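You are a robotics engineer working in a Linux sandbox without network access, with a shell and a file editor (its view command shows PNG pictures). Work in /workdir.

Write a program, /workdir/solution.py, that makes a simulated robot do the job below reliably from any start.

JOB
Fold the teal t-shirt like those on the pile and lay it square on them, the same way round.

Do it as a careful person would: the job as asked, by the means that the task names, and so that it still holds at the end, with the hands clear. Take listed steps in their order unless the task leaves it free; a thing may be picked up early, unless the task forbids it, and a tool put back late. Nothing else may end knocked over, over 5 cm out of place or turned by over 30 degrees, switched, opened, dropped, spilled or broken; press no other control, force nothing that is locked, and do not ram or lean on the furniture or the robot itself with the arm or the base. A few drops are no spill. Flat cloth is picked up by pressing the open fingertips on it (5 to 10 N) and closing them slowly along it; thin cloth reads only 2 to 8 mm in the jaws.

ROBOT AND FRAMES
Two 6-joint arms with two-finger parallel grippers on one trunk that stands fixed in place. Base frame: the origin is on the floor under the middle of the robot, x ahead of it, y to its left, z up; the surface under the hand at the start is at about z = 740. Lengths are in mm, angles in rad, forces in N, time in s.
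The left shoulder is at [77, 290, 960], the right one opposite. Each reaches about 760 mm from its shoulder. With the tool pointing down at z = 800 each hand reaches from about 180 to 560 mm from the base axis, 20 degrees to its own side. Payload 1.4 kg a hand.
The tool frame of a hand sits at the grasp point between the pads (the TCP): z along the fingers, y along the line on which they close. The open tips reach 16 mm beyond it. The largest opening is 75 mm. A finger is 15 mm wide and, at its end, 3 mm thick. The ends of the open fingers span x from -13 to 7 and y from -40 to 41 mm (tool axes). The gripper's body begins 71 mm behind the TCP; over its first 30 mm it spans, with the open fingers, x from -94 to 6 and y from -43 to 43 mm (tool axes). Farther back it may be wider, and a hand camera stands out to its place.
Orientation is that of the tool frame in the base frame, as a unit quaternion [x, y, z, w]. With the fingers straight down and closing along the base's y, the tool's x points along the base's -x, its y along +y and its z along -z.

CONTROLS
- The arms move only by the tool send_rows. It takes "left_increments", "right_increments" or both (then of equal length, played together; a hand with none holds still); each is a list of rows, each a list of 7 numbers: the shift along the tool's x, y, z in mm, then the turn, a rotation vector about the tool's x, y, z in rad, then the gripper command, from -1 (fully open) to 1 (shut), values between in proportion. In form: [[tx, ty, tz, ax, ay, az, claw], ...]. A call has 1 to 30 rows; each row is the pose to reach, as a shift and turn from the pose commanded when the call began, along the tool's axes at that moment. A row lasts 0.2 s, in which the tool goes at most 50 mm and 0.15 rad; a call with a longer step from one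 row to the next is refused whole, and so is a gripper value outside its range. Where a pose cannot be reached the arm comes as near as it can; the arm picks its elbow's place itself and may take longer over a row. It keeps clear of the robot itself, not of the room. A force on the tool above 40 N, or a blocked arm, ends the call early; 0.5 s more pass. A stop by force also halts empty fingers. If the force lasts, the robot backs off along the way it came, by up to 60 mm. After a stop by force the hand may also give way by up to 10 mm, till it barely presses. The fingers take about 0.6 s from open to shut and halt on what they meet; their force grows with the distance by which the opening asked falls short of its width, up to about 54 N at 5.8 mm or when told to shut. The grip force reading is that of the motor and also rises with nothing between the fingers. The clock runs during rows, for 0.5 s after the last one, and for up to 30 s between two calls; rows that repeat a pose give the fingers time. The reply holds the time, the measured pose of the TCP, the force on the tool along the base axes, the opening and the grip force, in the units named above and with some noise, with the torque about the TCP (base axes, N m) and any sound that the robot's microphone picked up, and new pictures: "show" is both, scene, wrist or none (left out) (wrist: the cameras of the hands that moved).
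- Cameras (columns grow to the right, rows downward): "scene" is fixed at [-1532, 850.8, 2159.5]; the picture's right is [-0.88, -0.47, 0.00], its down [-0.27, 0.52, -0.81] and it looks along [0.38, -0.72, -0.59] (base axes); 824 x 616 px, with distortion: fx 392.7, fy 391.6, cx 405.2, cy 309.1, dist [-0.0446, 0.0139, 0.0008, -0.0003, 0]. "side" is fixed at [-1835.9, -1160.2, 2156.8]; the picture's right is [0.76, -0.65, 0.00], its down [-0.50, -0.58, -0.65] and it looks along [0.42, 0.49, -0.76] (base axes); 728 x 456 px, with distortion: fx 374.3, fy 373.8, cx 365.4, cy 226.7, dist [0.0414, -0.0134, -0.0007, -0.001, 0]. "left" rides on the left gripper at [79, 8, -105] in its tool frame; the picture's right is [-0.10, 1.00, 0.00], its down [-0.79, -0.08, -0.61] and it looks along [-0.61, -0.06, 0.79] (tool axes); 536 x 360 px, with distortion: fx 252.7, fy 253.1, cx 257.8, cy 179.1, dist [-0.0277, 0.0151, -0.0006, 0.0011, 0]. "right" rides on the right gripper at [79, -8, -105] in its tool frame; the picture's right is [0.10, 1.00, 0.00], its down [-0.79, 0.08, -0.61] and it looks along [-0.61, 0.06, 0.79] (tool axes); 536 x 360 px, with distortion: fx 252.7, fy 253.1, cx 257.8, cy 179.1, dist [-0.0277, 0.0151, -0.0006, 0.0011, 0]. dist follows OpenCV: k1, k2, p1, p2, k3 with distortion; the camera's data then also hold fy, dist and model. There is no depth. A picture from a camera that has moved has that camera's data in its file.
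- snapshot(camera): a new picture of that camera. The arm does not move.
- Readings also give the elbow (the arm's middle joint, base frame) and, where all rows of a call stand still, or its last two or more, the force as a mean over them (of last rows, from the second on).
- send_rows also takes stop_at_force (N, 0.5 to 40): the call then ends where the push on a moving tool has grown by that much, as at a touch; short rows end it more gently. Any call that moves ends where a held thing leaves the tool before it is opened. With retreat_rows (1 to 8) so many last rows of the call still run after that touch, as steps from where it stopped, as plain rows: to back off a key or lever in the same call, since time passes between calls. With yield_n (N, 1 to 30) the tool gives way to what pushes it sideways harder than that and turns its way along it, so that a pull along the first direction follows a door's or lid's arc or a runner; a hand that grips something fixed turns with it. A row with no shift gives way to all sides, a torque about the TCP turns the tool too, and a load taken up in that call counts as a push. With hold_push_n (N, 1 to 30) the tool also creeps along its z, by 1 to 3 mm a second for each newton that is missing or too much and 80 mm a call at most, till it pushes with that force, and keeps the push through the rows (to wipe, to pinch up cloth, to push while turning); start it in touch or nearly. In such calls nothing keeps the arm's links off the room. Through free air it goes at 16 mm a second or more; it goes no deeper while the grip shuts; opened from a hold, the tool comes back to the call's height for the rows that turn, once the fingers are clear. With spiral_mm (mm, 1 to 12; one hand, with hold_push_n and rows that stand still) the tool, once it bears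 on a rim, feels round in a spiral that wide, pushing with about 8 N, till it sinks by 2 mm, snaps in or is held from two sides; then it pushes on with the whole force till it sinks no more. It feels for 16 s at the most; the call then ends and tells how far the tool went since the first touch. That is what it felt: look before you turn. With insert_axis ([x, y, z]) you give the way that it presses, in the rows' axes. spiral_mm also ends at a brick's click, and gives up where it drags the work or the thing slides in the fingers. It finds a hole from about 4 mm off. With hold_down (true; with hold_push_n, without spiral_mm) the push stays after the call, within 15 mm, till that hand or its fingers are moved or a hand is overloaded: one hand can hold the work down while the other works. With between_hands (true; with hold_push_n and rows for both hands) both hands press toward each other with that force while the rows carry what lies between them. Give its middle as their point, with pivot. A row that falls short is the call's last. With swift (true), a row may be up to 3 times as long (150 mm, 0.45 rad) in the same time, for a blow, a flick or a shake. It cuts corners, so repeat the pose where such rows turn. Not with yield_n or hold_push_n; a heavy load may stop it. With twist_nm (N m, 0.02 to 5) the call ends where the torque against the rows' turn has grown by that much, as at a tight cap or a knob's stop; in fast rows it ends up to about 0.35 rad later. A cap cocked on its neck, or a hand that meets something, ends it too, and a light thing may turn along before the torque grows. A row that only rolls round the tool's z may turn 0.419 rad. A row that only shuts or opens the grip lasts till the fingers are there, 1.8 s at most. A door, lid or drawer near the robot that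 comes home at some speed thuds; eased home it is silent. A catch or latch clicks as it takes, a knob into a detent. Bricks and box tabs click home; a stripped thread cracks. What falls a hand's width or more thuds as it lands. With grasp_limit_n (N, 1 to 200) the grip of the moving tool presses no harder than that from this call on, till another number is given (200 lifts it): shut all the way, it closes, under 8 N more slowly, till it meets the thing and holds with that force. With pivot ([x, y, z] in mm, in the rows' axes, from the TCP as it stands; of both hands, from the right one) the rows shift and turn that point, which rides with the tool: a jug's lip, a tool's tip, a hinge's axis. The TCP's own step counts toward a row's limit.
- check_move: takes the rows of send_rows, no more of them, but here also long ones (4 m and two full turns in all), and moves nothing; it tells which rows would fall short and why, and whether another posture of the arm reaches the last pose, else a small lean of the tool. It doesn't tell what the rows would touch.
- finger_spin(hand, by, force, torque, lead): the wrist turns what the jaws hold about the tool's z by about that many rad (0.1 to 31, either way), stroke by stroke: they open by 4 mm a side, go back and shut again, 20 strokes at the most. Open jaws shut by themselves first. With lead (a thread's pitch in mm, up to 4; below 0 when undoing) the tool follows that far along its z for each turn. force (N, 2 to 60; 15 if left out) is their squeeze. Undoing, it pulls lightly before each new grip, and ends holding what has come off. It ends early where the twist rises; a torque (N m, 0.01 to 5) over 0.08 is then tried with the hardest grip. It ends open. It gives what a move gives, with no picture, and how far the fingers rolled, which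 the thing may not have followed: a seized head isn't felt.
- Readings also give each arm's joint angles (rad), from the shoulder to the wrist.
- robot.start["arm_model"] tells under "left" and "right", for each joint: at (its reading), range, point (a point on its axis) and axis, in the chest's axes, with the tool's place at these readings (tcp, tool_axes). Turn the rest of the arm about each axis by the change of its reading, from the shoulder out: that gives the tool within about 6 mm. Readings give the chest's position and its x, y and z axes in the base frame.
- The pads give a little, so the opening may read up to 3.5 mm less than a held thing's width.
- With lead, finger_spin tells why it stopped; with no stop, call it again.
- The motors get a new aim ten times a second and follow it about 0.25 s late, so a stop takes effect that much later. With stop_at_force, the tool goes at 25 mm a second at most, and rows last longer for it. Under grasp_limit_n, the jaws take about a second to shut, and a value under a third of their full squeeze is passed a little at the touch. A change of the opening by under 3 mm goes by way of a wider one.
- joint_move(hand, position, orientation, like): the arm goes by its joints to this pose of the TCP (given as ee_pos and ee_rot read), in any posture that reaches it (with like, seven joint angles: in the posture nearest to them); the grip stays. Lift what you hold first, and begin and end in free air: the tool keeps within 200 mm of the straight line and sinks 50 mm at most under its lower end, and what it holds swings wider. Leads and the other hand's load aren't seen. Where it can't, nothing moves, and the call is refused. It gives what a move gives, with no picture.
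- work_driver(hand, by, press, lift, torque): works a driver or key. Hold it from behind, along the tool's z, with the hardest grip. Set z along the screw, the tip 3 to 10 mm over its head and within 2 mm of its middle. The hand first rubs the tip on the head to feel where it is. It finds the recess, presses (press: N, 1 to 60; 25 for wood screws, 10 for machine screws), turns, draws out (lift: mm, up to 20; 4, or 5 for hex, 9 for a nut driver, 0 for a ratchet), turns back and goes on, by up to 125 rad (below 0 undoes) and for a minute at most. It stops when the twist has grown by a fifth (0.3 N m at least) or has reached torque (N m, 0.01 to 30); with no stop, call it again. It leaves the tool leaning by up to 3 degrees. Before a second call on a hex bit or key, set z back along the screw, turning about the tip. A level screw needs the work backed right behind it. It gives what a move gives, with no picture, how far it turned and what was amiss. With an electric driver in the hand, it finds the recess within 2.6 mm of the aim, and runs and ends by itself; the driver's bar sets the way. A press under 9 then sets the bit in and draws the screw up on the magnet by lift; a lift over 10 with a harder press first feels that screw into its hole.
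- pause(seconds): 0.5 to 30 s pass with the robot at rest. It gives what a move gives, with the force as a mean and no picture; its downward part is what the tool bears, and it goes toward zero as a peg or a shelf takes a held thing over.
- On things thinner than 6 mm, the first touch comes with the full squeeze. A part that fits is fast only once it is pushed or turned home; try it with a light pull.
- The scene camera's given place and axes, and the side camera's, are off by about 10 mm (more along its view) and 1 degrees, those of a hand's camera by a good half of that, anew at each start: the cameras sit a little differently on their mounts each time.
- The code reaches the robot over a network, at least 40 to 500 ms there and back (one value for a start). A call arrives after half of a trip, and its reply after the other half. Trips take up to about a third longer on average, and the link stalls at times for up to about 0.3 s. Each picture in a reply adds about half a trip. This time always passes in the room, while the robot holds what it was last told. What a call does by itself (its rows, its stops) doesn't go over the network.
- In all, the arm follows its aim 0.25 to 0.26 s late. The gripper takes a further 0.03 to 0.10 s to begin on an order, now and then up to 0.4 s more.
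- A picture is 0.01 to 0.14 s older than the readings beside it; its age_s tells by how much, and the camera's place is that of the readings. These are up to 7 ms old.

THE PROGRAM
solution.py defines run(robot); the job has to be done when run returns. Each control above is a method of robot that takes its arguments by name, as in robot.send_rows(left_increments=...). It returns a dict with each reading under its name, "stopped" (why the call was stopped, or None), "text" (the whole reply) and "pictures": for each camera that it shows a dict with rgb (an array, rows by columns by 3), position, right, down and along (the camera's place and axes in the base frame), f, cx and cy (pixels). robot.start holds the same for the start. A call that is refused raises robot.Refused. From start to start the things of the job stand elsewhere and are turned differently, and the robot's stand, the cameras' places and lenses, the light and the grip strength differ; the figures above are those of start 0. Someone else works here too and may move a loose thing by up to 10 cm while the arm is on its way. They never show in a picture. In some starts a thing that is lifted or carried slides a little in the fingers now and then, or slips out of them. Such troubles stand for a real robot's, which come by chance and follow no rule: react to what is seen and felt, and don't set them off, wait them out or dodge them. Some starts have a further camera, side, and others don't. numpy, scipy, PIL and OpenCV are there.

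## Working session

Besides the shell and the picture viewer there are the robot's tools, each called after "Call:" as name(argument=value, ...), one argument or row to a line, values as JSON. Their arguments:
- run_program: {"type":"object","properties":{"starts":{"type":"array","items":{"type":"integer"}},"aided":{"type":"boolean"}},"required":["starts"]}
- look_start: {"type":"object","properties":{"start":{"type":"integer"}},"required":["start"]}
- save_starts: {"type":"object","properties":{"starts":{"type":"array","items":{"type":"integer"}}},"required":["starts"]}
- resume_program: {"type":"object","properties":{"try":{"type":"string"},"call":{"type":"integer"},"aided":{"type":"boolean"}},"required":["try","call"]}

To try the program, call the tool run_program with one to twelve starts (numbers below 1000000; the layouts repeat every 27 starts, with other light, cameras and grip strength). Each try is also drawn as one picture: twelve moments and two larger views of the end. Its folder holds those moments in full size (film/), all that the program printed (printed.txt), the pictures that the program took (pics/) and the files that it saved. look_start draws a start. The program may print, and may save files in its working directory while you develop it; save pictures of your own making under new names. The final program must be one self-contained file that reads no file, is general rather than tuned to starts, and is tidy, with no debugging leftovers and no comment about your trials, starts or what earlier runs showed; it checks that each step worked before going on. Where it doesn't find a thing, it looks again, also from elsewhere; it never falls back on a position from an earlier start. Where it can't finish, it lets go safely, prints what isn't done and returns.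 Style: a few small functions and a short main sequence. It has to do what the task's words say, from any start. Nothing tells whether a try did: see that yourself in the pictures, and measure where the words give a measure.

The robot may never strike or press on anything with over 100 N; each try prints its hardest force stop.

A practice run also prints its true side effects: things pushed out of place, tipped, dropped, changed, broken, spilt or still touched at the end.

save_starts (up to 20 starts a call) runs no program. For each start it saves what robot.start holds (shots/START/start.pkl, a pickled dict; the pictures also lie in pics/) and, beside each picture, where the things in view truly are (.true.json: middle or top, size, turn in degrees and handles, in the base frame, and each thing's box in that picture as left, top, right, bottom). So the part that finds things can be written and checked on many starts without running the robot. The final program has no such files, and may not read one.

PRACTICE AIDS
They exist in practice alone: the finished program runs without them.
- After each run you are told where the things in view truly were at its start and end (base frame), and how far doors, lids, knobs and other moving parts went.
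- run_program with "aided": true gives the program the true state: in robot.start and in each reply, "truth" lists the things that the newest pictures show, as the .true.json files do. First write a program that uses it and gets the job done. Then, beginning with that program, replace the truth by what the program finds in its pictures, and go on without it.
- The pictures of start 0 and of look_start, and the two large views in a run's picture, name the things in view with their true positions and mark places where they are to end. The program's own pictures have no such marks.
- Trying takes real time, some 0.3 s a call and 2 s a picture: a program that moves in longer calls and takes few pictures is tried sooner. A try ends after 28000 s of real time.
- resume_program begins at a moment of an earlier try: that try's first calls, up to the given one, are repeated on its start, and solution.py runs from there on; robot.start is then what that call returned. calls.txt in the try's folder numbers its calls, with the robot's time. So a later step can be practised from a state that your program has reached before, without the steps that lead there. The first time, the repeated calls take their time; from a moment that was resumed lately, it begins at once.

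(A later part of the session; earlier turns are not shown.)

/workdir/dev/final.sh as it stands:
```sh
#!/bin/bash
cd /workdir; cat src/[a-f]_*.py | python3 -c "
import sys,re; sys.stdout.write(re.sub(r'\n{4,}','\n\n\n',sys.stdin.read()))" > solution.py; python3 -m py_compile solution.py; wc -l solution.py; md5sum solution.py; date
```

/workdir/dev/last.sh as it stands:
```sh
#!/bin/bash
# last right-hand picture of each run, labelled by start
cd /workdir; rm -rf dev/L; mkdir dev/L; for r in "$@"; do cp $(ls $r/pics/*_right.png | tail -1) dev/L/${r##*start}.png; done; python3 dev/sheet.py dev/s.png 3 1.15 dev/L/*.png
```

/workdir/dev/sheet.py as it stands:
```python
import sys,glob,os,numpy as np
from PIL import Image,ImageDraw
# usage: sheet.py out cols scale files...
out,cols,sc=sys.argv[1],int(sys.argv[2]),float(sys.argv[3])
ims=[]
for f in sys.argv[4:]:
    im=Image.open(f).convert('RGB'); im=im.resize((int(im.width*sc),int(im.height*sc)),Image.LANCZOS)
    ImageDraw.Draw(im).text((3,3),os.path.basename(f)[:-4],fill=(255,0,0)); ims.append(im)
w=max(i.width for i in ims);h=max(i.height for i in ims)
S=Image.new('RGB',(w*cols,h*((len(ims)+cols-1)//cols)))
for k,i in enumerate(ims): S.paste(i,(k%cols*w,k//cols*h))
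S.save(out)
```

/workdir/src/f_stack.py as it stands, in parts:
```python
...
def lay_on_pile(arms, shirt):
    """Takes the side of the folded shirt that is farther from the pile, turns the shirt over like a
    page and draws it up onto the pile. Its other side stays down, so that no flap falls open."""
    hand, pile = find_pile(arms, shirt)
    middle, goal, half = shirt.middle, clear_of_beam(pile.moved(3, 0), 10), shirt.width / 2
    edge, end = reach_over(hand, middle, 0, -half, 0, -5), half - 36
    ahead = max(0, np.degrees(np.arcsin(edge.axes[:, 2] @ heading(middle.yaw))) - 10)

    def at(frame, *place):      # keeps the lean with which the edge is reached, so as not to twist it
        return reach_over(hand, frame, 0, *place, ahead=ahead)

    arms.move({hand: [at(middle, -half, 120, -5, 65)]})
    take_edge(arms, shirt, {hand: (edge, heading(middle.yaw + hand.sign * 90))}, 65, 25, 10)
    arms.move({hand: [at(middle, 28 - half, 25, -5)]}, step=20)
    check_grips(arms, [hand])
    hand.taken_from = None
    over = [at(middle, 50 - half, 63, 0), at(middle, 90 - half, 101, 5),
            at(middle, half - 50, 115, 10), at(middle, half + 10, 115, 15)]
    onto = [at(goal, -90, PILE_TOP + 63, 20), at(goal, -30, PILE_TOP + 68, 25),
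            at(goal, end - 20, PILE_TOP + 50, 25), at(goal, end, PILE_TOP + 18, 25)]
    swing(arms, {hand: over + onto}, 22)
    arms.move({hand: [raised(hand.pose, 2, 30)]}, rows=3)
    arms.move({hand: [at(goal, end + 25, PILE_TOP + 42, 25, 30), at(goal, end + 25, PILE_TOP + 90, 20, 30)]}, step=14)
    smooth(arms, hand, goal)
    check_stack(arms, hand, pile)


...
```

View /workdir/dev/s.png

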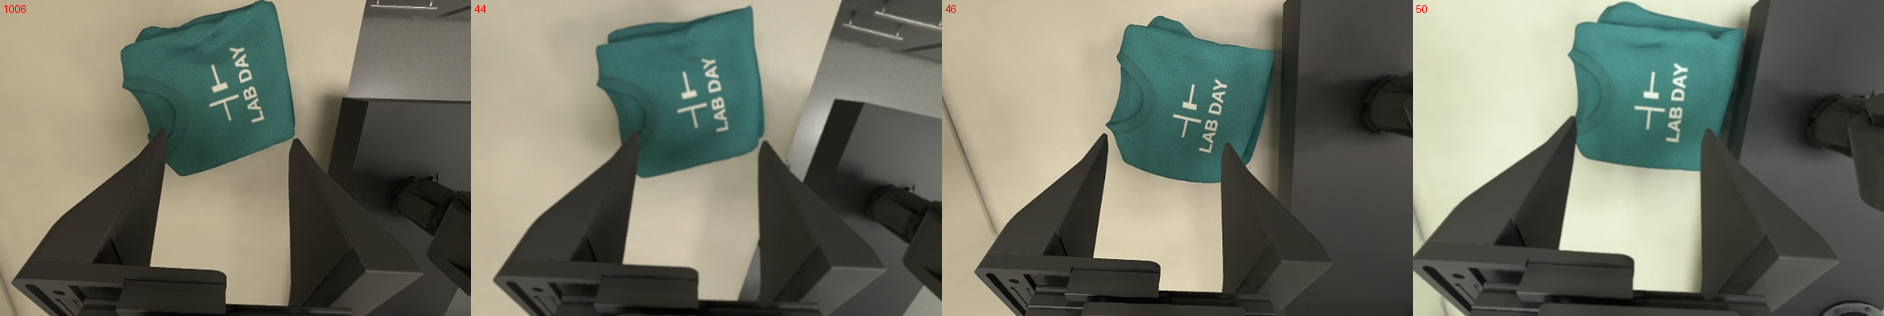

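```bash
cd /workdir && sed -i 's/half - 36/half - 37/' src/f_stack.py && dev/final.sh && cp solution.py dev/final_044.py && diff dev/final_034.py solution.py; python3 -m pyflakes solution.py 2>&1 | head -3; grep -n "open(\|pickle\|truth\|imwrite" solution.py
```

```text
873 solution.py
782071b94840d1cd2ff88d36d80c9ad7  solution.py
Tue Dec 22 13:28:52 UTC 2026
148a149
>         self.astray = False             # the robot's own aim may differ from the pose last given
258,259c259,262
<     def move(self, routes, step=32.0, rows=1, rest=0, look=False):
<         """Leads each hand through its list of poses, `step` mm a row; returns its views if asked."""
---
>     def move(self, routes, step=32.0, rows=1, rest=0, look=False, pressing=False):
>         """Leads each hand through its list of poses, `step` mm a row; returns its views if asked.
> 
>         A hand that is `pressing` is aimed below the table, and need not be able to get there."""
275c278
<                       "wrist" if look and first + 30 >= total else "none")
---
>                       "wrist" if look and first + 30 >= total else "none", pressing)
278c281
<     def send(self, paths, show):
---
>     def send(self, paths, show, pressing):
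287c290
<         if self.reply["stopped"] or "out of reach" in self.reply["text"]:
---
>         if self.reply["stopped"] or self.fell_short:
289,290c292,300
<                 hand.restart(self.reply)
<             raise Trouble(self.reply["stopped"] or "a hand could not get where it had to")
---
>                 hand.astray = True
>             if self.reply["stopped"] or not pressing:
>                 for hand in paths:
>                     hand.restart(self.reply)
>                 raise Trouble(self.reply["stopped"] or "a hand could not get where it had to")
> 
>     @property
>     def fell_short(self):
>         return "out of reach" in self.reply["text"]
295c305
<     def settle(self):
---
>     def settle(self, hands):
297c307
<         for hand in self.hands:
---
>         for hand in [hand for hand in hands if hand.astray]:
301a312
>                 hand.astray = False
542,543c553,556
<     points = thinned(points[np.linalg.norm(points - spot, axis=1) < 75], 120)
<     if len(points) >= 30:
---
>     away = np.linalg.norm(points - spot, axis=1)
>     radius = 75 if (away < 75).sum() >= 40 else 140     # shadow may hide the nearest edges
>     points = thinned(points[away < radius], 120)
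>     if len(points) >= 15:
584c597
<         arms.move({h: [raised(poses[h], -depth[h])] for h in poses}, step=7, rest=1)
---
>         arms.move({h: [raised(poses[h], -depth[h])] for h in poses}, step=7, rest=1, pressing=True)
586c599
<         if not lacking:
---
>         if not lacking or arms.fell_short:
620c633
<             arms.move({h: [raised(at(h, 0, bite), -depth[h])] for h in empty}, rows=6, rest=1)
---
>             arms.move({h: [raised(at(h, 0, bite), -depth[h])] for h in empty}, rows=6, rest=1, pressing=True)
624a638
>         arms.settle(empty)
666c680
<     arms.settle()
---
>     arms.settle(arms.hands)
776c790
< def reach_over(hand, frame, along, onward, height, lean, gap=0.0):
---
> def reach_over(hand, frame, along, onward, height, lean, gap=0.0, ahead=0.0):
780c794
<     axes = tilted(frame.yaw, np.interp(tip[0], [220, 280], [-12, 10]), -hand.sign * lean)
---
>     axes = tilted(frame.yaw, ahead + np.interp(tip[0], [220, 280], [-12, 10]), -hand.sign * lean)
789c803,804
<     end = half - 39
---
>     edge, end = reach_over(hand, middle, 0, -half, 0, -5), half - 37
>     ahead = max(0, np.degrees(np.arcsin(edge.axes[:, 2] @ heading(middle.yaw))) - 10)
791,792c806,807
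<     def at(frame, *place):
<         return reach_over(hand, frame, 0, *place)
---
>     def at(frame, *place):      # keeps the lean with which the edge is reached, so as not to twist it
>         return reach_over(hand, frame, 0, *place, ahead=ahead)
795c810
<     take_edge(arms, shirt, {hand: (at(middle, -half, 0, -5), heading(middle.yaw + hand.sign * 90))}, 65, 25, 10)
---
>     take_edge(arms, shirt, {hand: (edge, heading(middle.yaw + hand.sign * 90))}, 65, 25, 10)
834a850
>     arms.settle(arms.hands)
python3.13: No module named pyflakes
```

Call:
run_program(
  starts=[1026,1027,1028,1029,1030,1031,1032,1033,1034,1050,1051,1052],
)

```text
start 1026: the program ran to its end; ended at 202 s after 90 calls; force stops 0; side effects: none; picture: runs/044_start1026/film.png
truly, at the start (base frame, mm): teal t-shirt middle [437.0, 44.0, 742.0]; folded teal t-shirt middle [410.0, -393.0, 792.0], turned -72.0 degrees; folded teal t-shirt middle [421.0, -392.0, 771.0], turned -71.0 degrees; folded teal t-shirt middle [413.0, -387.0, 750.0], turned -73.0 degrees
truly, at the end (base frame, mm): teal t-shirt middle [406.0, -399.0, 813.0]; folded teal t-shirt middle [419.0, -379.0, 792.0], turned -73.0 degrees; folded teal t-shirt middle [417.0, -365.0, 771.0], turned -82.0 degrees; folded teal t-shirt middle [412.0, -394.0, 750.0], turned -70.0 degrees

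start 1027: the program ran to its end; ended at 213 s after 88 calls; force stops 0; side effects: none; picture: runs/044_start1027/film.png
truly, at the start (base frame, mm): teal t-shirt middle [486.0, 44.0, 742.0]; folded teal t-shirt middle [388.0, -379.0, 792.0], turned -70.0 degrees; folded teal t-shirt middle [399.0, -379.0, 771.0], turned -69.0 degrees; folded teal t-shirt middle [392.0, -374.0, 750.0], turned -71.0 degrees
truly, at the end (base frame, mm): teal t-shirt middle [388.0, -378.0, 813.0]; folded teal t-shirt middle [390.0, -384.0, 792.0], turned -69.0 degrees; folded teal t-shirt middle [399.0, -379.0, 771.0], turned -69.0 degrees; folded teal t-shirt middle [392.0, -374.0, 750.0], turned -71.0 degrees

start 1028: the program ran to its end; ended at 226 s after 83 calls; force stops 0; side effects: none; picture: runs/044_start1028/film.png
truly, at the start (base frame, mm): teal t-shirt middle [419.0, 18.0, 742.0]; folded teal t-shirt middle [397.0, -470.0, 792.0], turned -84.0 degrees; folded teal t-shirt middle [410.0, -465.0, 771.0], turned -83.0 degrees; folded teal t-shirt middle [403.0, -463.0, 750.0], turned -85.0 degrees
truly, at the end (base frame, mm): teal t-shirt middle [397.0, -467.0, 813.0]; folded teal t-shirt middle [398.0, -474.0, 792.0], turned -84.0 degrees; folded teal t-shirt middle [410.0, -466.0, 771.0], turned -83.0 degrees; folded teal t-shirt middle [403.0, -463.0, 750.0], turned -85.0 degrees

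start 1029: the program ran to its end; ended at 181 s after 79 calls; force stops 0; side effects: none; picture: runs/044_start1029/film.png
truly, at the start (base frame, mm): teal t-shirt middle [488.0, 110.0, 742.0]; folded teal t-shirt middle [469.0, -346.0, 792.0], turned -104.0 degrees; folded teal t-shirt middle [478.0, -356.0, 771.0], turned -103.0 degrees; folded teal t-shirt middle [473.0, -347.0, 750.0], turned -105.0 degrees
truly, at the end (base frame, mm): teal t-shirt middle [456.0, -348.0, 815.0]; folded teal t-shirt middle [468.0, -354.0, 792.0], turned -101.0 degrees; folded teal t-shirt middle [478.0, -356.0, 771.0], turned -103.0 degrees; folded teal t-shirt middle [473.0, -347.0, 750.0], turned -105.0 degrees

start 1030: the program ran to its end; ended at 217 s after 88 calls; force stops 0; side effects: none; picture: runs/044_start1030/film.png
truly, at the start (base frame, mm): teal t-shirt middle [428.0, 34.0, 742.0]; folded teal t-shirt middle [352.0, -377.0, 792.0], turned -86.0 degrees; folded teal t-shirt middle [365.0, -374.0, 771.0], turned -85.0 degrees; folded teal t-shirt middle [359.0, -371.0, 750.0], turned -88.0 degrees
truly, at the end (base frame, mm): teal t-shirt middle [344.0, -372.0, 814.0]; folded teal t-shirt middle [353.0, -380.0, 792.0], turned -85.0 degrees; folded teal t-shirt middle [365.0, -374.0, 771.0], turned -85.0 degrees

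start 1031: the program ran to its end; ended at 222 s after 91 calls; force stops 0; side effects: none; picture: runs/044_start1031/film.png
truly, at the start (base frame, mm): teal t-shirt middle [447.0, 59.0, 742.0]; folded teal t-shirt middle [376.0, -410.0, 792.0], turned -116.0 degrees; folded teal t-shirt middle [383.0, -413.0, 771.0], turned -115.0 degrees; folded teal t-shirt middle [379.0, -404.0, 750.0], turned -117.0 degrees
truly, at the end (base frame, mm): teal t-shirt middle [365.0, -407.0, 814.0]; folded teal t-shirt middle [374.0, -415.0, 792.0], turned -114.0 degrees; folded teal t-shirt middle [383.0, -413.0, 771.0], turned -115.0 degrees; folded teal t-shirt middle [379.0, -404.0, 750.0], turned -117.0 degrees

start 1032: the program ran to its end; ended at 210 s after 86 calls; force stops 0; side effects: none; picture: runs/044_start1032/film.png
truly, at the start (base frame, mm): teal t-shirt middle [412.0, 61.0, 742.0]; folded teal t-shirt middle [343.0, -413.0, 792.0], turned -111.0 degrees; folded teal t-shirt middle [351.0, -418.0, 771.0], turned -110.0 degrees; folded teal t-shirt middle [347.0, -409.0, 750.0], turned -112.0 degrees
truly, at the end (base frame, mm): teal t-shirt middle [331.0, -406.0, 814.0]; folded teal t-shirt middle [338.0, -428.0, 792.0], turned -108.0 degrees; folded teal t-shirt middle [351.0, -419.0, 771.0], turned -110.0 degrees; folded teal t-shirt middle [346.0, -409.0, 750.0], turned -112.0 degrees

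start 1033: the program ran to its end; ended at 205 s after 80 calls; force stops 0; side effects: none; picture: runs/044_start1033/film.png
truly, at the start (base frame, mm): teal t-shirt middle [455.0, 62.0, 742.0]; folded teal t-shirt middle [353.0, -419.0, 792.0], turned -72.0 degrees; folded teal t-shirt middle [364.0, -417.0, 771.0], turned -71.0 degrees; folded teal t-shirt middle [357.0, -412.0, 750.0], turned -74.0 degrees
truly, at the end (base frame, mm): teal t-shirt middle [347.0, -413.0, 815.0]; folded teal t-shirt middle [357.0, -431.0, 792.0], turned -71.0 degrees; folded teal t-shirt middle [364.0, -418.0, 771.0], turned -71.0 degrees; folded teal t-shirt middle [357.0, -412.0, 750.0], turned -74.0 degrees

start 1034: the program ran to its end; ended at 198 s after 87 calls; force stops 0; side effects: none; picture: runs/044_start1034/film.png
truly, at the start (base frame, mm): teal t-shirt middle [424.0, 31.0, 742.0]; folded teal t-shirt middle [325.0, -420.0, 792.0], turned -100.0 degrees; folded teal t-shirt middle [334.0, -430.0, 771.0], turned -99.0 degrees; folded teal t-shirt middle [329.0, -423.0, 750.0], turned -102.0 degrees
truly, at the end (base frame, mm): teal t-shirt middle [317.0, -428.0, 814.0]; folded teal t-shirt middle [324.0, -428.0, 792.0], turned -99.0 degrees; folded teal t-shirt middle [334.0, -430.0, 771.0], turned -99.0 degrees; folded teal t-shirt middle [329.0, -423.0, 750.0], turned -102.0 degrees

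start 1050: the program ran to its end; ended at 210 s after 78 calls; force stops 0; side effects: none; picture: runs/044_start1050/film.png
truly, at the start (base frame, mm): teal t-shirt middle [497.0, 159.0, 742.0]; folded teal t-shirt middle [452.0, -328.0, 792.0], turned -66.0 degrees; folded teal t-shirt middle [462.0, -330.0, 771.0], turned -65.0 degrees; folded teal t-shirt middle [455.0, -326.0, 750.0], turned -67.0 degrees
truly, at the end (base frame, mm): teal t-shirt middle [456.0, -333.0, 814.0]; folded teal t-shirt middle [453.0, -333.0, 792.0], turned -66.0 degrees; folded teal t-shirt middle [462.0, -330.0, 771.0], turned -65.0 degrees; folded teal t-shirt middle [455.0, -326.0, 750.0], turned -67.0 degrees

start 1051: the program ran to its end; ended at 222 s after 98 calls; force stops 0; side effects: none; picture: runs/044_start1051/film.png
truly, at the start (base frame, mm): teal t-shirt middle [443.0, 22.0, 742.0]; folded teal t-shirt middle [356.0, -409.0, 792.0], turned -95.0 degrees; folded teal t-shirt middle [366.0, -415.0, 771.0], turned -94.0 degrees; folded teal t-shirt middle [360.0, -412.0, 750.0], turned -97.0 degrees
truly, at the end (base frame, mm): teal t-shirt middle [354.0, -410.0, 814.0]; folded teal t-shirt middle [356.0, -418.0, 792.0], turned -95.0 degrees; folded teal t-shirt middle [366.0, -416.0, 771.0], turned -94.0 degrees; folded teal t-shirt middle [360.0, -412.0, 750.0], turned -97.0 degrees

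start 1052: the program ran to its end; ended at 194 s after 78 calls; force stops 0; side effects: none; picture: runs/044_start1052/film.png
truly, at the start (base frame, mm): teal t-shirt middle [492.0, 160.0, 742.0]; folded teal t-shirt middle [382.0, -325.0, 792.0], turned -91.0 degrees; folded teal t-shirt middle [393.0, -327.0, 771.0], turned -90.0 degrees; folded teal t-shirt middle [386.0, -324.0, 750.0], turned -93.0 degrees
truly, at the end (base frame, mm): teal t-shirt middle [376.0, -321.0, 815.0]; folded teal t-shirt middle [382.0, -332.0, 792.0], turned -91.0 degrees; folded teal t-shirt middle [394.0, -327.0, 771.0], turned -90.0 degrees; folded teal t-shirt middle [386.0, -324.0, 750.0], turned -93.0 degrees
```

```bash
cd /workdir && dev/last.sh runs/044_* && grep -c joint_move runs/044_*/calls.txt | tr '\n' ' '; cat runs/044_*/printed.txt
```

```text
runs/044_start1026/calls.txt:0 runs/044_start1027/calls.txt:0 runs/044_start1028/calls.txt:0 runs/044_start1029/calls.txt:0 runs/044_start1030/calls.txt:0 runs/044_start1031/calls.txt:0 runs/044_start1032/calls.txt:0 runs/044_start1033/calls.txt:1 runs/044_start1034/calls.txt:0 runs/044_start1050/calls.txt:0 runs/044_start1051/calls.txt:0 runs/044_start1052/calls.txt:0 
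```

View /workdir/dev/s.png

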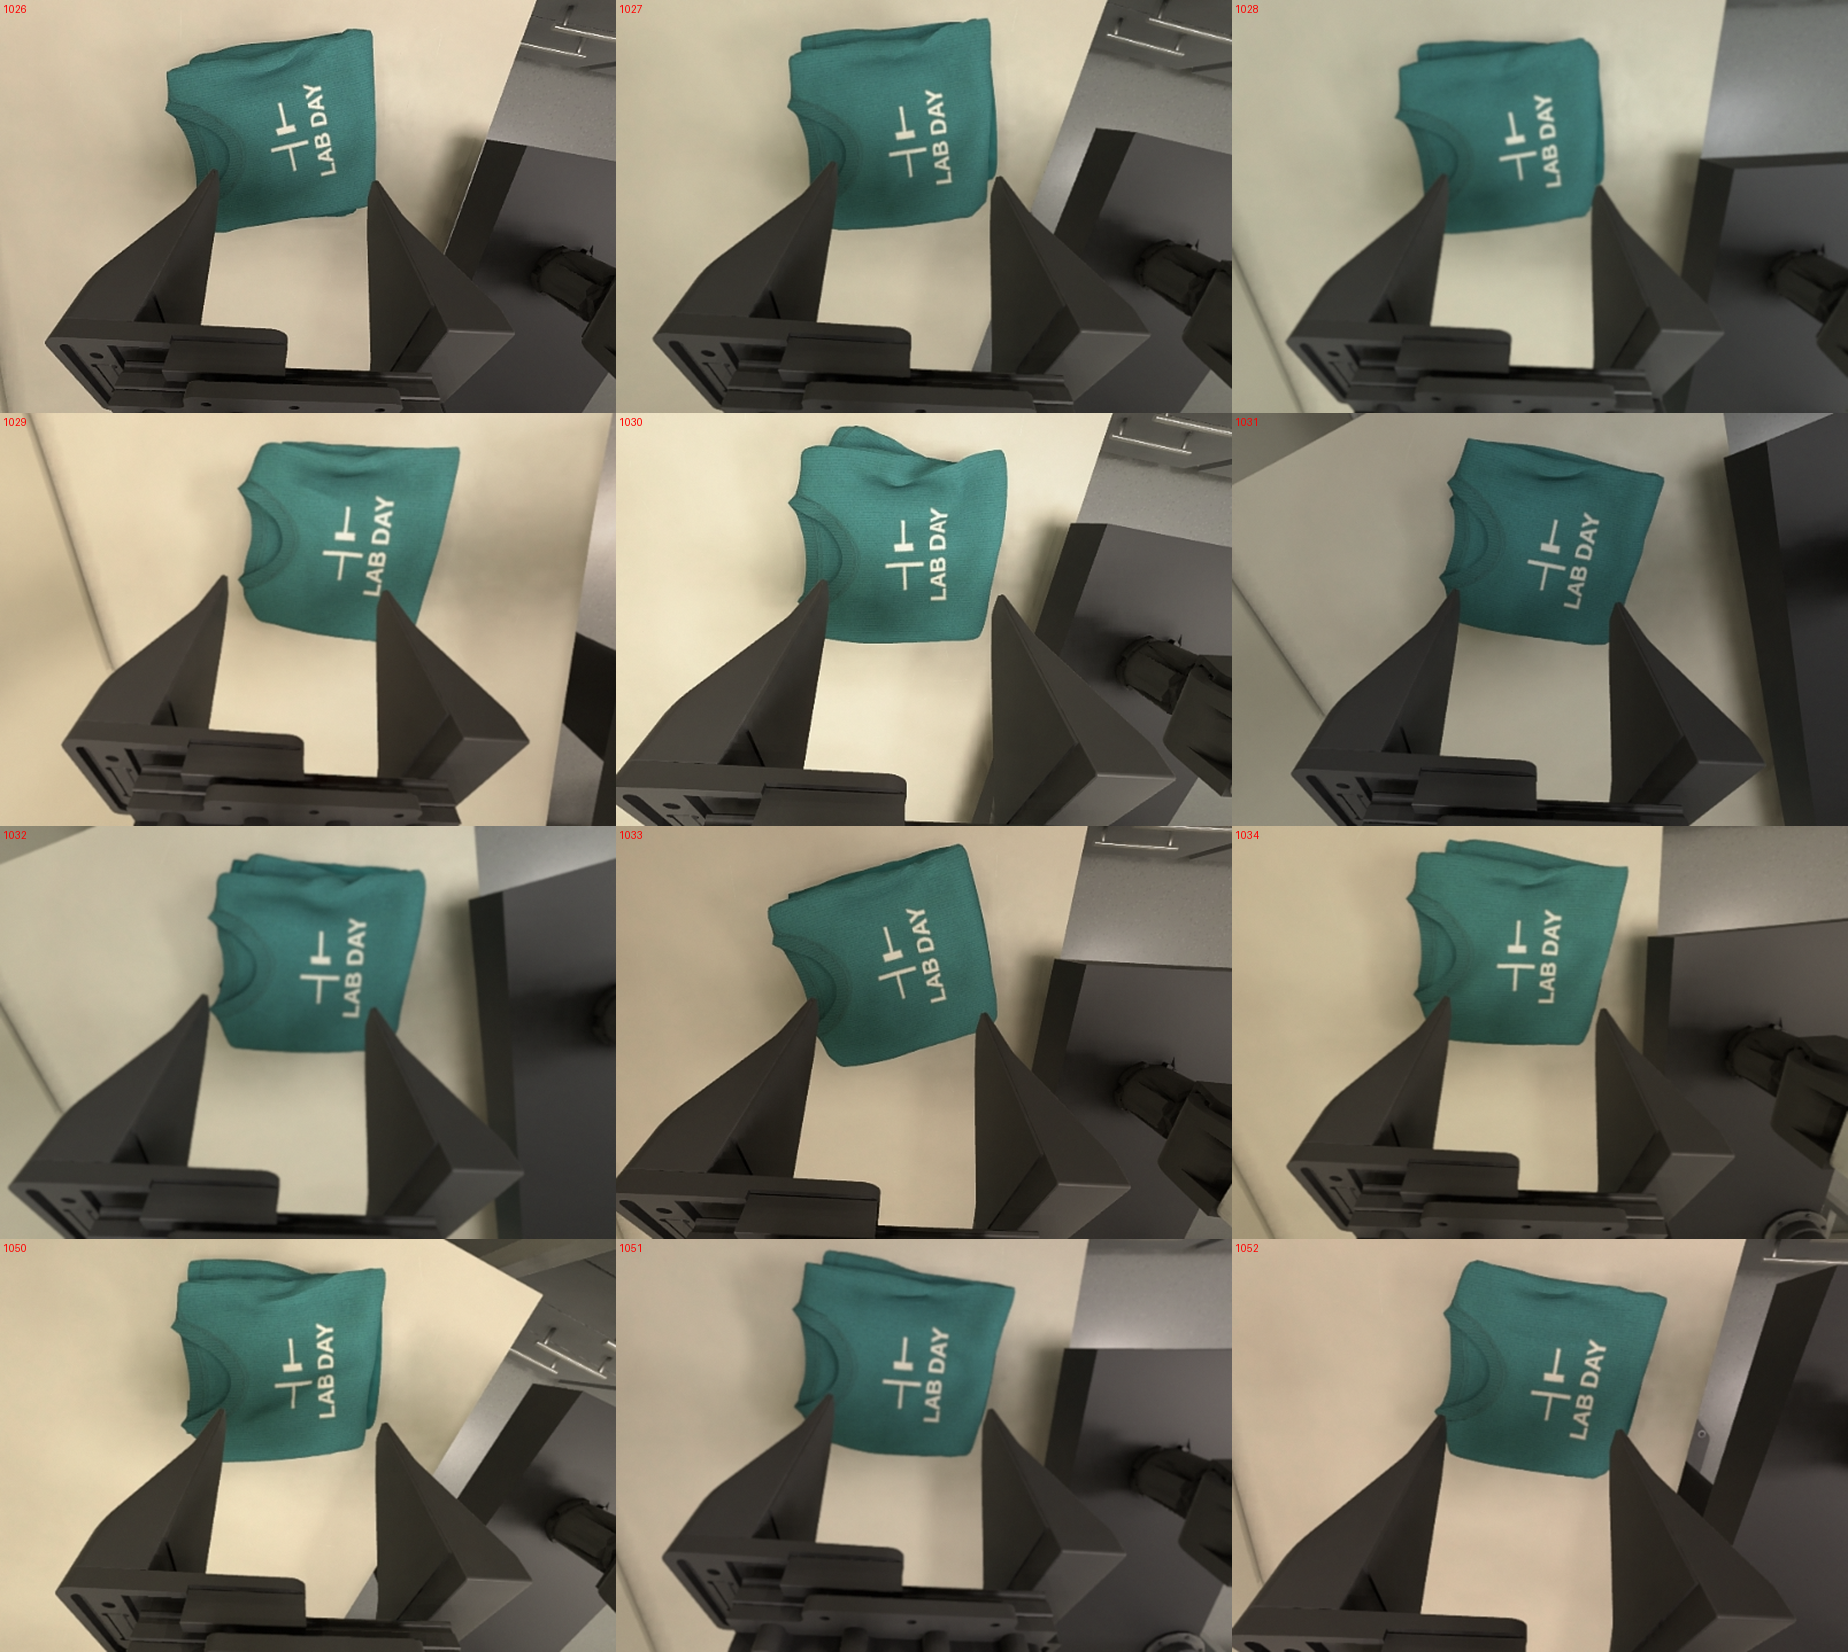

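```bash
cd /workdir && tail -26 runs/044_start1026/calls.txt | tr '\n' ';'; python3 dev/sheet.py dev/s.png 3 1.15 $(ls runs/044_start1026/pics/*_right.png | tail -9); printf 'def run(robot):\n    print(robot.start["text"])\n' > solution.py
```

```text
65 139.0 s send_rows;66 140.6 s send_rows;67 145.5 s send_rows;68 146.8 s send_rows;69 148.2 s send_rows;70 149.4 s send_rows;71 150.6 s send_rows;72 151.7 s send_rows;73 156.9 s send_rows;74 158.3 s send_rows;75 162.3 s send_rows;76 164.9 s send_rows;77 166.4 s send_rows;78 170.0 s send_rows;79 171.7 s send_rows;80 172.7 s send_rows;81 174.6 s send_rows;82 175.6 s send_rows;83 178.2 s send_rows;84 179.2 s send_rows;85 184.5 s send_rows;86 185.7 s send_rows;87 187.8 s send_rows;88 192.7 s send_rows;89 198.3 s send_rows;90 202.2 s send_rows;
```

View /workdir/dev/s.png

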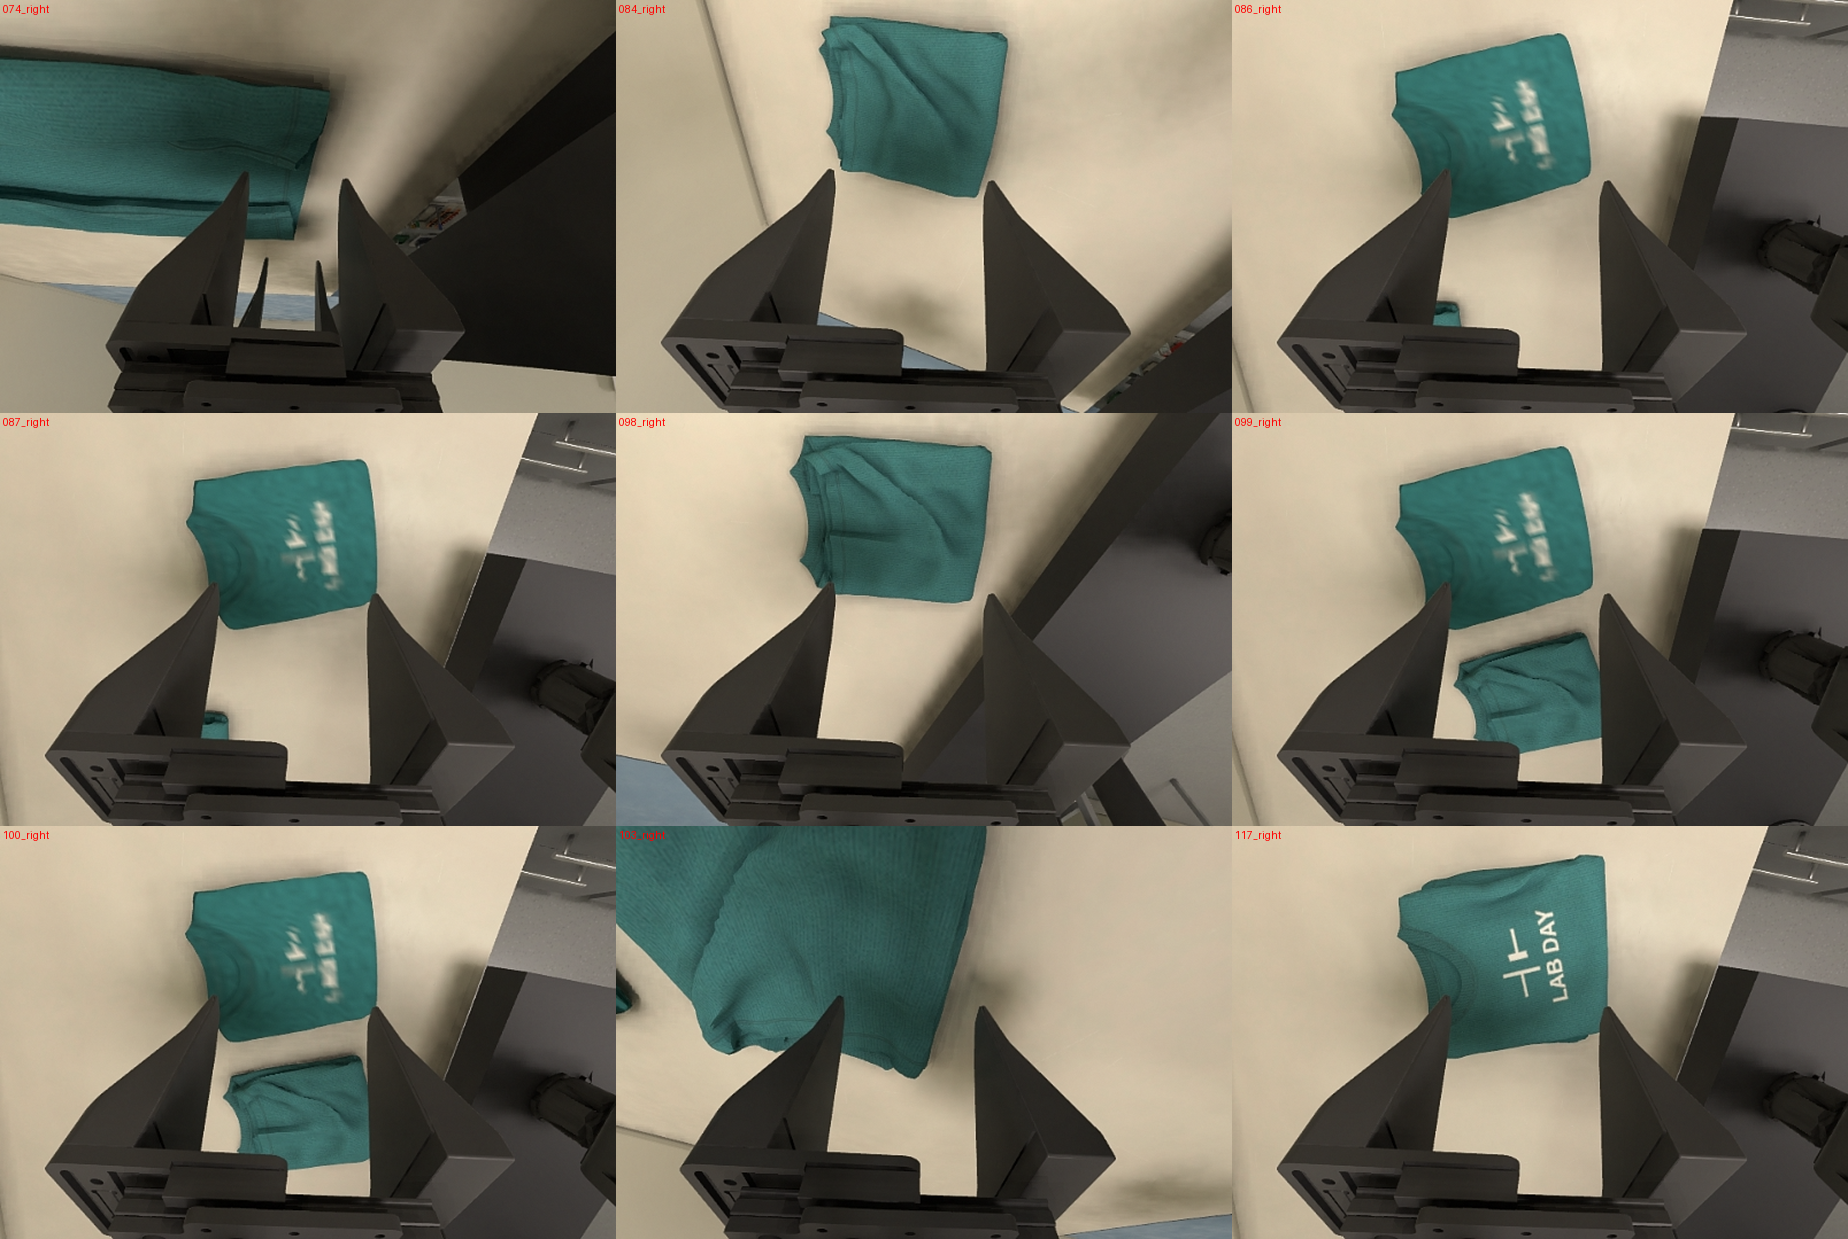

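Call:
resume_program(
  try="044_start1026",
  call=88,
)

```text
start 1026: the program ran to its end; ended at 193 s after 0 calls; force stops 0; side effects: none; picture: runs/045_start1026/film.png
truly, at the start (base frame, mm): teal t-shirt middle [437.0, 44.0, 742.0]; folded teal t-shirt middle [410.0, -393.0, 792.0], turned -72.0 degrees; folded teal t-shirt middle [421.0, -392.0, 771.0], turned -71.0 degrees; folded teal t-shirt middle [413.0, -387.0, 750.0], turned -73.0 degrees
truly, at the end (base frame, mm): teal t-shirt middle [406.0, -399.0, 813.0]; folded teal t-shirt middle [419.0, -379.0, 792.0], turned -73.0 degrees; folded teal t-shirt middle [417.0, -365.0, 771.0], turned -82.0 degrees; folded teal t-shirt middle [412.0, -394.0, 750.0], turned -70.0 degrees
clock: 192.7
left_ee_pos: [376.8, 301.8, 933.9]
left_ee_rot: [0.024, 1.0, -0.009, 0.008]
left_wrist_force: [0.5, 0.3, -0.2]
left_moment: [-0.02, -0.08, -0.01]
left_gripper_width: 75.2
left_grasp_force: 0.1
left_joint angles: [-0.009, 0.337, 0.0, 1.611, 1.18, 1.552, -0.056]
left_elbow: [166.8, 301.6, 1209.3]
right_ee_pos: [504.1, -488.6, 898.9]
right_ee_rot: [-0.174, 0.941, 0.192, 0.216]
right_wrist_force: [1.8, -0.8, -0.5]
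right_moment: [-0.05, 0.01, -0.04]
right_gripper_width: 0.0
right_grasp_force: 38.7
right_joint angles: [-0.532, 0.955, 0.0, 0.778, 1.325, 0.991, -0.873]
right_elbow: [262.2, -420.2, 1113.7]
right joints allow a turn about the tool's z of: [2.967, -1.047]
chest position: [-0.2, 0.0, 960.0]
chest axes: [[1.0, 0.0, 0.0], [0.0, 1.0, 0.0], [0.0, 0.0, 1.0]]
```

Call:
resume_program(
  try="044_start1026",
  call=89,
)

```text
start 1026: the program ran to its end; ended at 198 s after 0 calls; force stops 0; side effects: none; picture: runs/046_start1026/film.png
truly, at the start (base frame, mm): teal t-shirt middle [437.0, 44.0, 742.0]; folded teal t-shirt middle [410.0, -393.0, 792.0], turned -72.0 degrees; folded teal t-shirt middle [421.0, -392.0, 771.0], turned -71.0 degrees; folded teal t-shirt middle [413.0, -387.0, 750.0], turned -73.0 degrees
truly, at the end (base frame, mm): teal t-shirt middle [406.0, -399.0, 813.0]; folded teal t-shirt middle [419.0, -379.0, 792.0], turned -73.0 degrees; folded teal t-shirt middle [412.0, -394.0, 750.0], turned -70.0 degrees; folded teal t-shirt middle [417.0, -365.0, 771.0], turned -82.0 degrees
clock: 198.3
left_ee_pos: [376.6, 301.8, 934.0]
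left_ee_rot: [0.024, 1.0, -0.009, 0.008]
left_wrist_force: [0.5, 0.3, -0.2]
left_moment: [-0.02, -0.08, -0.01]
left_gripper_width: 75.2
left_grasp_force: 0.1
left_joint angles: [-0.009, 0.337, 0.0, 1.611, 1.18, 1.552, -0.056]
left_elbow: [166.8, 301.6, 1209.3]
right_ee_pos: [359.1, -536.8, 899.2]
right_ee_rot: [-0.152, 0.972, 0.165, 0.07]
right_wrist_force: [0.7, 0.1, -1.1]
right_moment: [-0.01, -0.02, -0.04]
right_gripper_width: 0.0
right_grasp_force: 38.7
right_joint angles: [-0.712, 0.71, 0.0, 1.196, 1.401, 1.251, -1.049]
right_elbow: [205.2, -426.2, 1161.7]
right joints allow a turn about the tool's z of: [3.142, -0.873]
chest position: [-0.2, 0.0, 960.0]
chest axes: [[1.0, 0.0, 0.0], [0.0, 1.0, 0.0], [0.0, 0.0, 1.0]]
```

```bash
cd /workdir && cp dev/final_044.py solution.py && md5sum solution.py
```

```text
782071b94840d1cd2ff88d36d80c9ad7  solution.py
```

```bash
cd /workdir && printf 'def run(robot):\n    print({k: v for k, v in robot.start.items() if k.startswith("right_")})\n' > solution.py
```

```text
(no output)
```

Call:
resume_program(
  try="044_start1026",
  call=84,
)

```text
start 1026: the program ran to its end; ended at 179 s after 0 calls; force stops 0; side effects: lw tee is still touched; picture: runs/047_start1026/film.png
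truly, at the start (base frame, mm): teal t-shirt middle [437.0, 44.0, 742.0]; folded teal t-shirt middle [410.0, -393.0, 792.0], turned -72.0 degrees; folded teal t-shirt middle [421.0, -392.0, 771.0], turned -71.0 degrees; folded teal t-shirt middle [413.0, -387.0, 750.0], turned -73.0 degrees
truly, at the end (base frame, mm): teal t-shirt middle [326.0, -145.0, 756.0]; folded teal t-shirt middle [413.0, -387.0, 750.0], turned -73.0 degrees; folded teal t-shirt middle [410.0, -393.0, 792.0], turned -72.0 degrees; folded teal t-shirt middle [421.0, -392.0, 771.0], turned -71.0 degrees
{'right_ee_pos': [313.8, -82.5, 783.8], 'right_ee_rot': [-0.159, 0.98, -0.022, 0.12], 'right_wrist_force': [0.1, 0.2, -1.4], 'right_moment': [-0.03, -0.04, -0.03], 'right_gripper_width': 7.7, 'right_grasp_force': 38.5, 'right_joint angles': [0.742, 0.478, 0.0, 2.053, 0.431, 1.738, 0.405], 'right_elbow': [163.2, -205.2, 1195.7]}
```

Call:
resume_program(
  try="044_start1026",
  call=85,
)

```text
start 1026: the program ran to its end; ended at 185 s after 0 calls; force stops 0; side effects: lw tee is still touched; picture: runs/048_start1026/film.png
truly, at the start (base frame, mm): teal t-shirt middle [437.0, 44.0, 742.0]; folded teal t-shirt middle [410.0, -393.0, 792.0], turned -72.0 degrees; folded teal t-shirt middle [421.0, -392.0, 771.0], turned -71.0 degrees; folded teal t-shirt middle [413.0, -387.0, 750.0], turned -73.0 degrees
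truly, at the end (base frame, mm): teal t-shirt middle [406.0, -393.0, 819.0]; folded teal t-shirt middle [419.0, -379.0, 792.0], turned -73.0 degrees; folded teal t-shirt middle [412.0, -394.0, 750.0], turned -70.0 degrees; folded teal t-shirt middle [417.0, -365.0, 771.0], turned -82.0 degrees; reactor leaflet middle [625.0, -304.0, 543.0], turned -90.0 degrees
{'right_ee_pos': [427.0, -461.0, 835.6], 'right_ee_rot': [-0.15, 0.964, 0.21, 0.065], 'right_wrist_force': [-2.6, 2.4, 0.4], 'right_moment': [0.0, 0.01, -0.07], 'right_gripper_width': 7.4, 'right_grasp_force': 37.0, 'right_joint angles': [-0.504, 0.876, 0.0, 1.183, 1.248, 1.157, -0.848], 'right_elbow': [254.2, -409.2, 1130.7]}
```

Call:
resume_program(
  try="044_start1026",
  call=87,
)

```text
start 1026: the program ran to its end; ended at 188 s after 0 calls; force stops 0; side effects: none; picture: runs/049_start1026/film.png
truly, at the start (base frame, mm): teal t-shirt middle [437.0, 44.0, 742.0]; folded teal t-shirt middle [410.0, -393.0, 792.0], turned -72.0 degrees; folded teal t-shirt middle [421.0, -392.0, 771.0], turned -71.0 degrees; folded teal t-shirt middle [413.0, -387.0, 750.0], turned -73.0 degrees
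truly, at the end (base frame, mm): teal t-shirt middle [406.0, -399.0, 813.0]; folded teal t-shirt middle [419.0, -379.0, 792.0], turned -73.0 degrees; folded teal t-shirt middle [417.0, -365.0, 771.0], turned -82.0 degrees; folded teal t-shirt middle [412.0, -394.0, 750.0], turned -70.0 degrees
{'right_ee_pos': [431.9, -482.0, 903.8], 'right_ee_rot': [-0.154, 0.968, 0.181, 0.082], 'right_wrist_force': [3.1, -2.2, 0.2], 'right_moment': [0.0, -0.03, 0.01], 'right_gripper_width': 29.6, 'right_grasp_force': 0.0, 'right_joint angles': [-0.531, 0.831, 0.0, 0.972, 1.447, 1.185, -0.867], 'right_elbow': [244.2, -410.2, 1139.7]}
```

```bash
cd /workdir && cp dev/final_044.py solution.py && md5sum solution.py
```

```text
782071b94840d1cd2ff88d36d80c9ad7  solution.py
```

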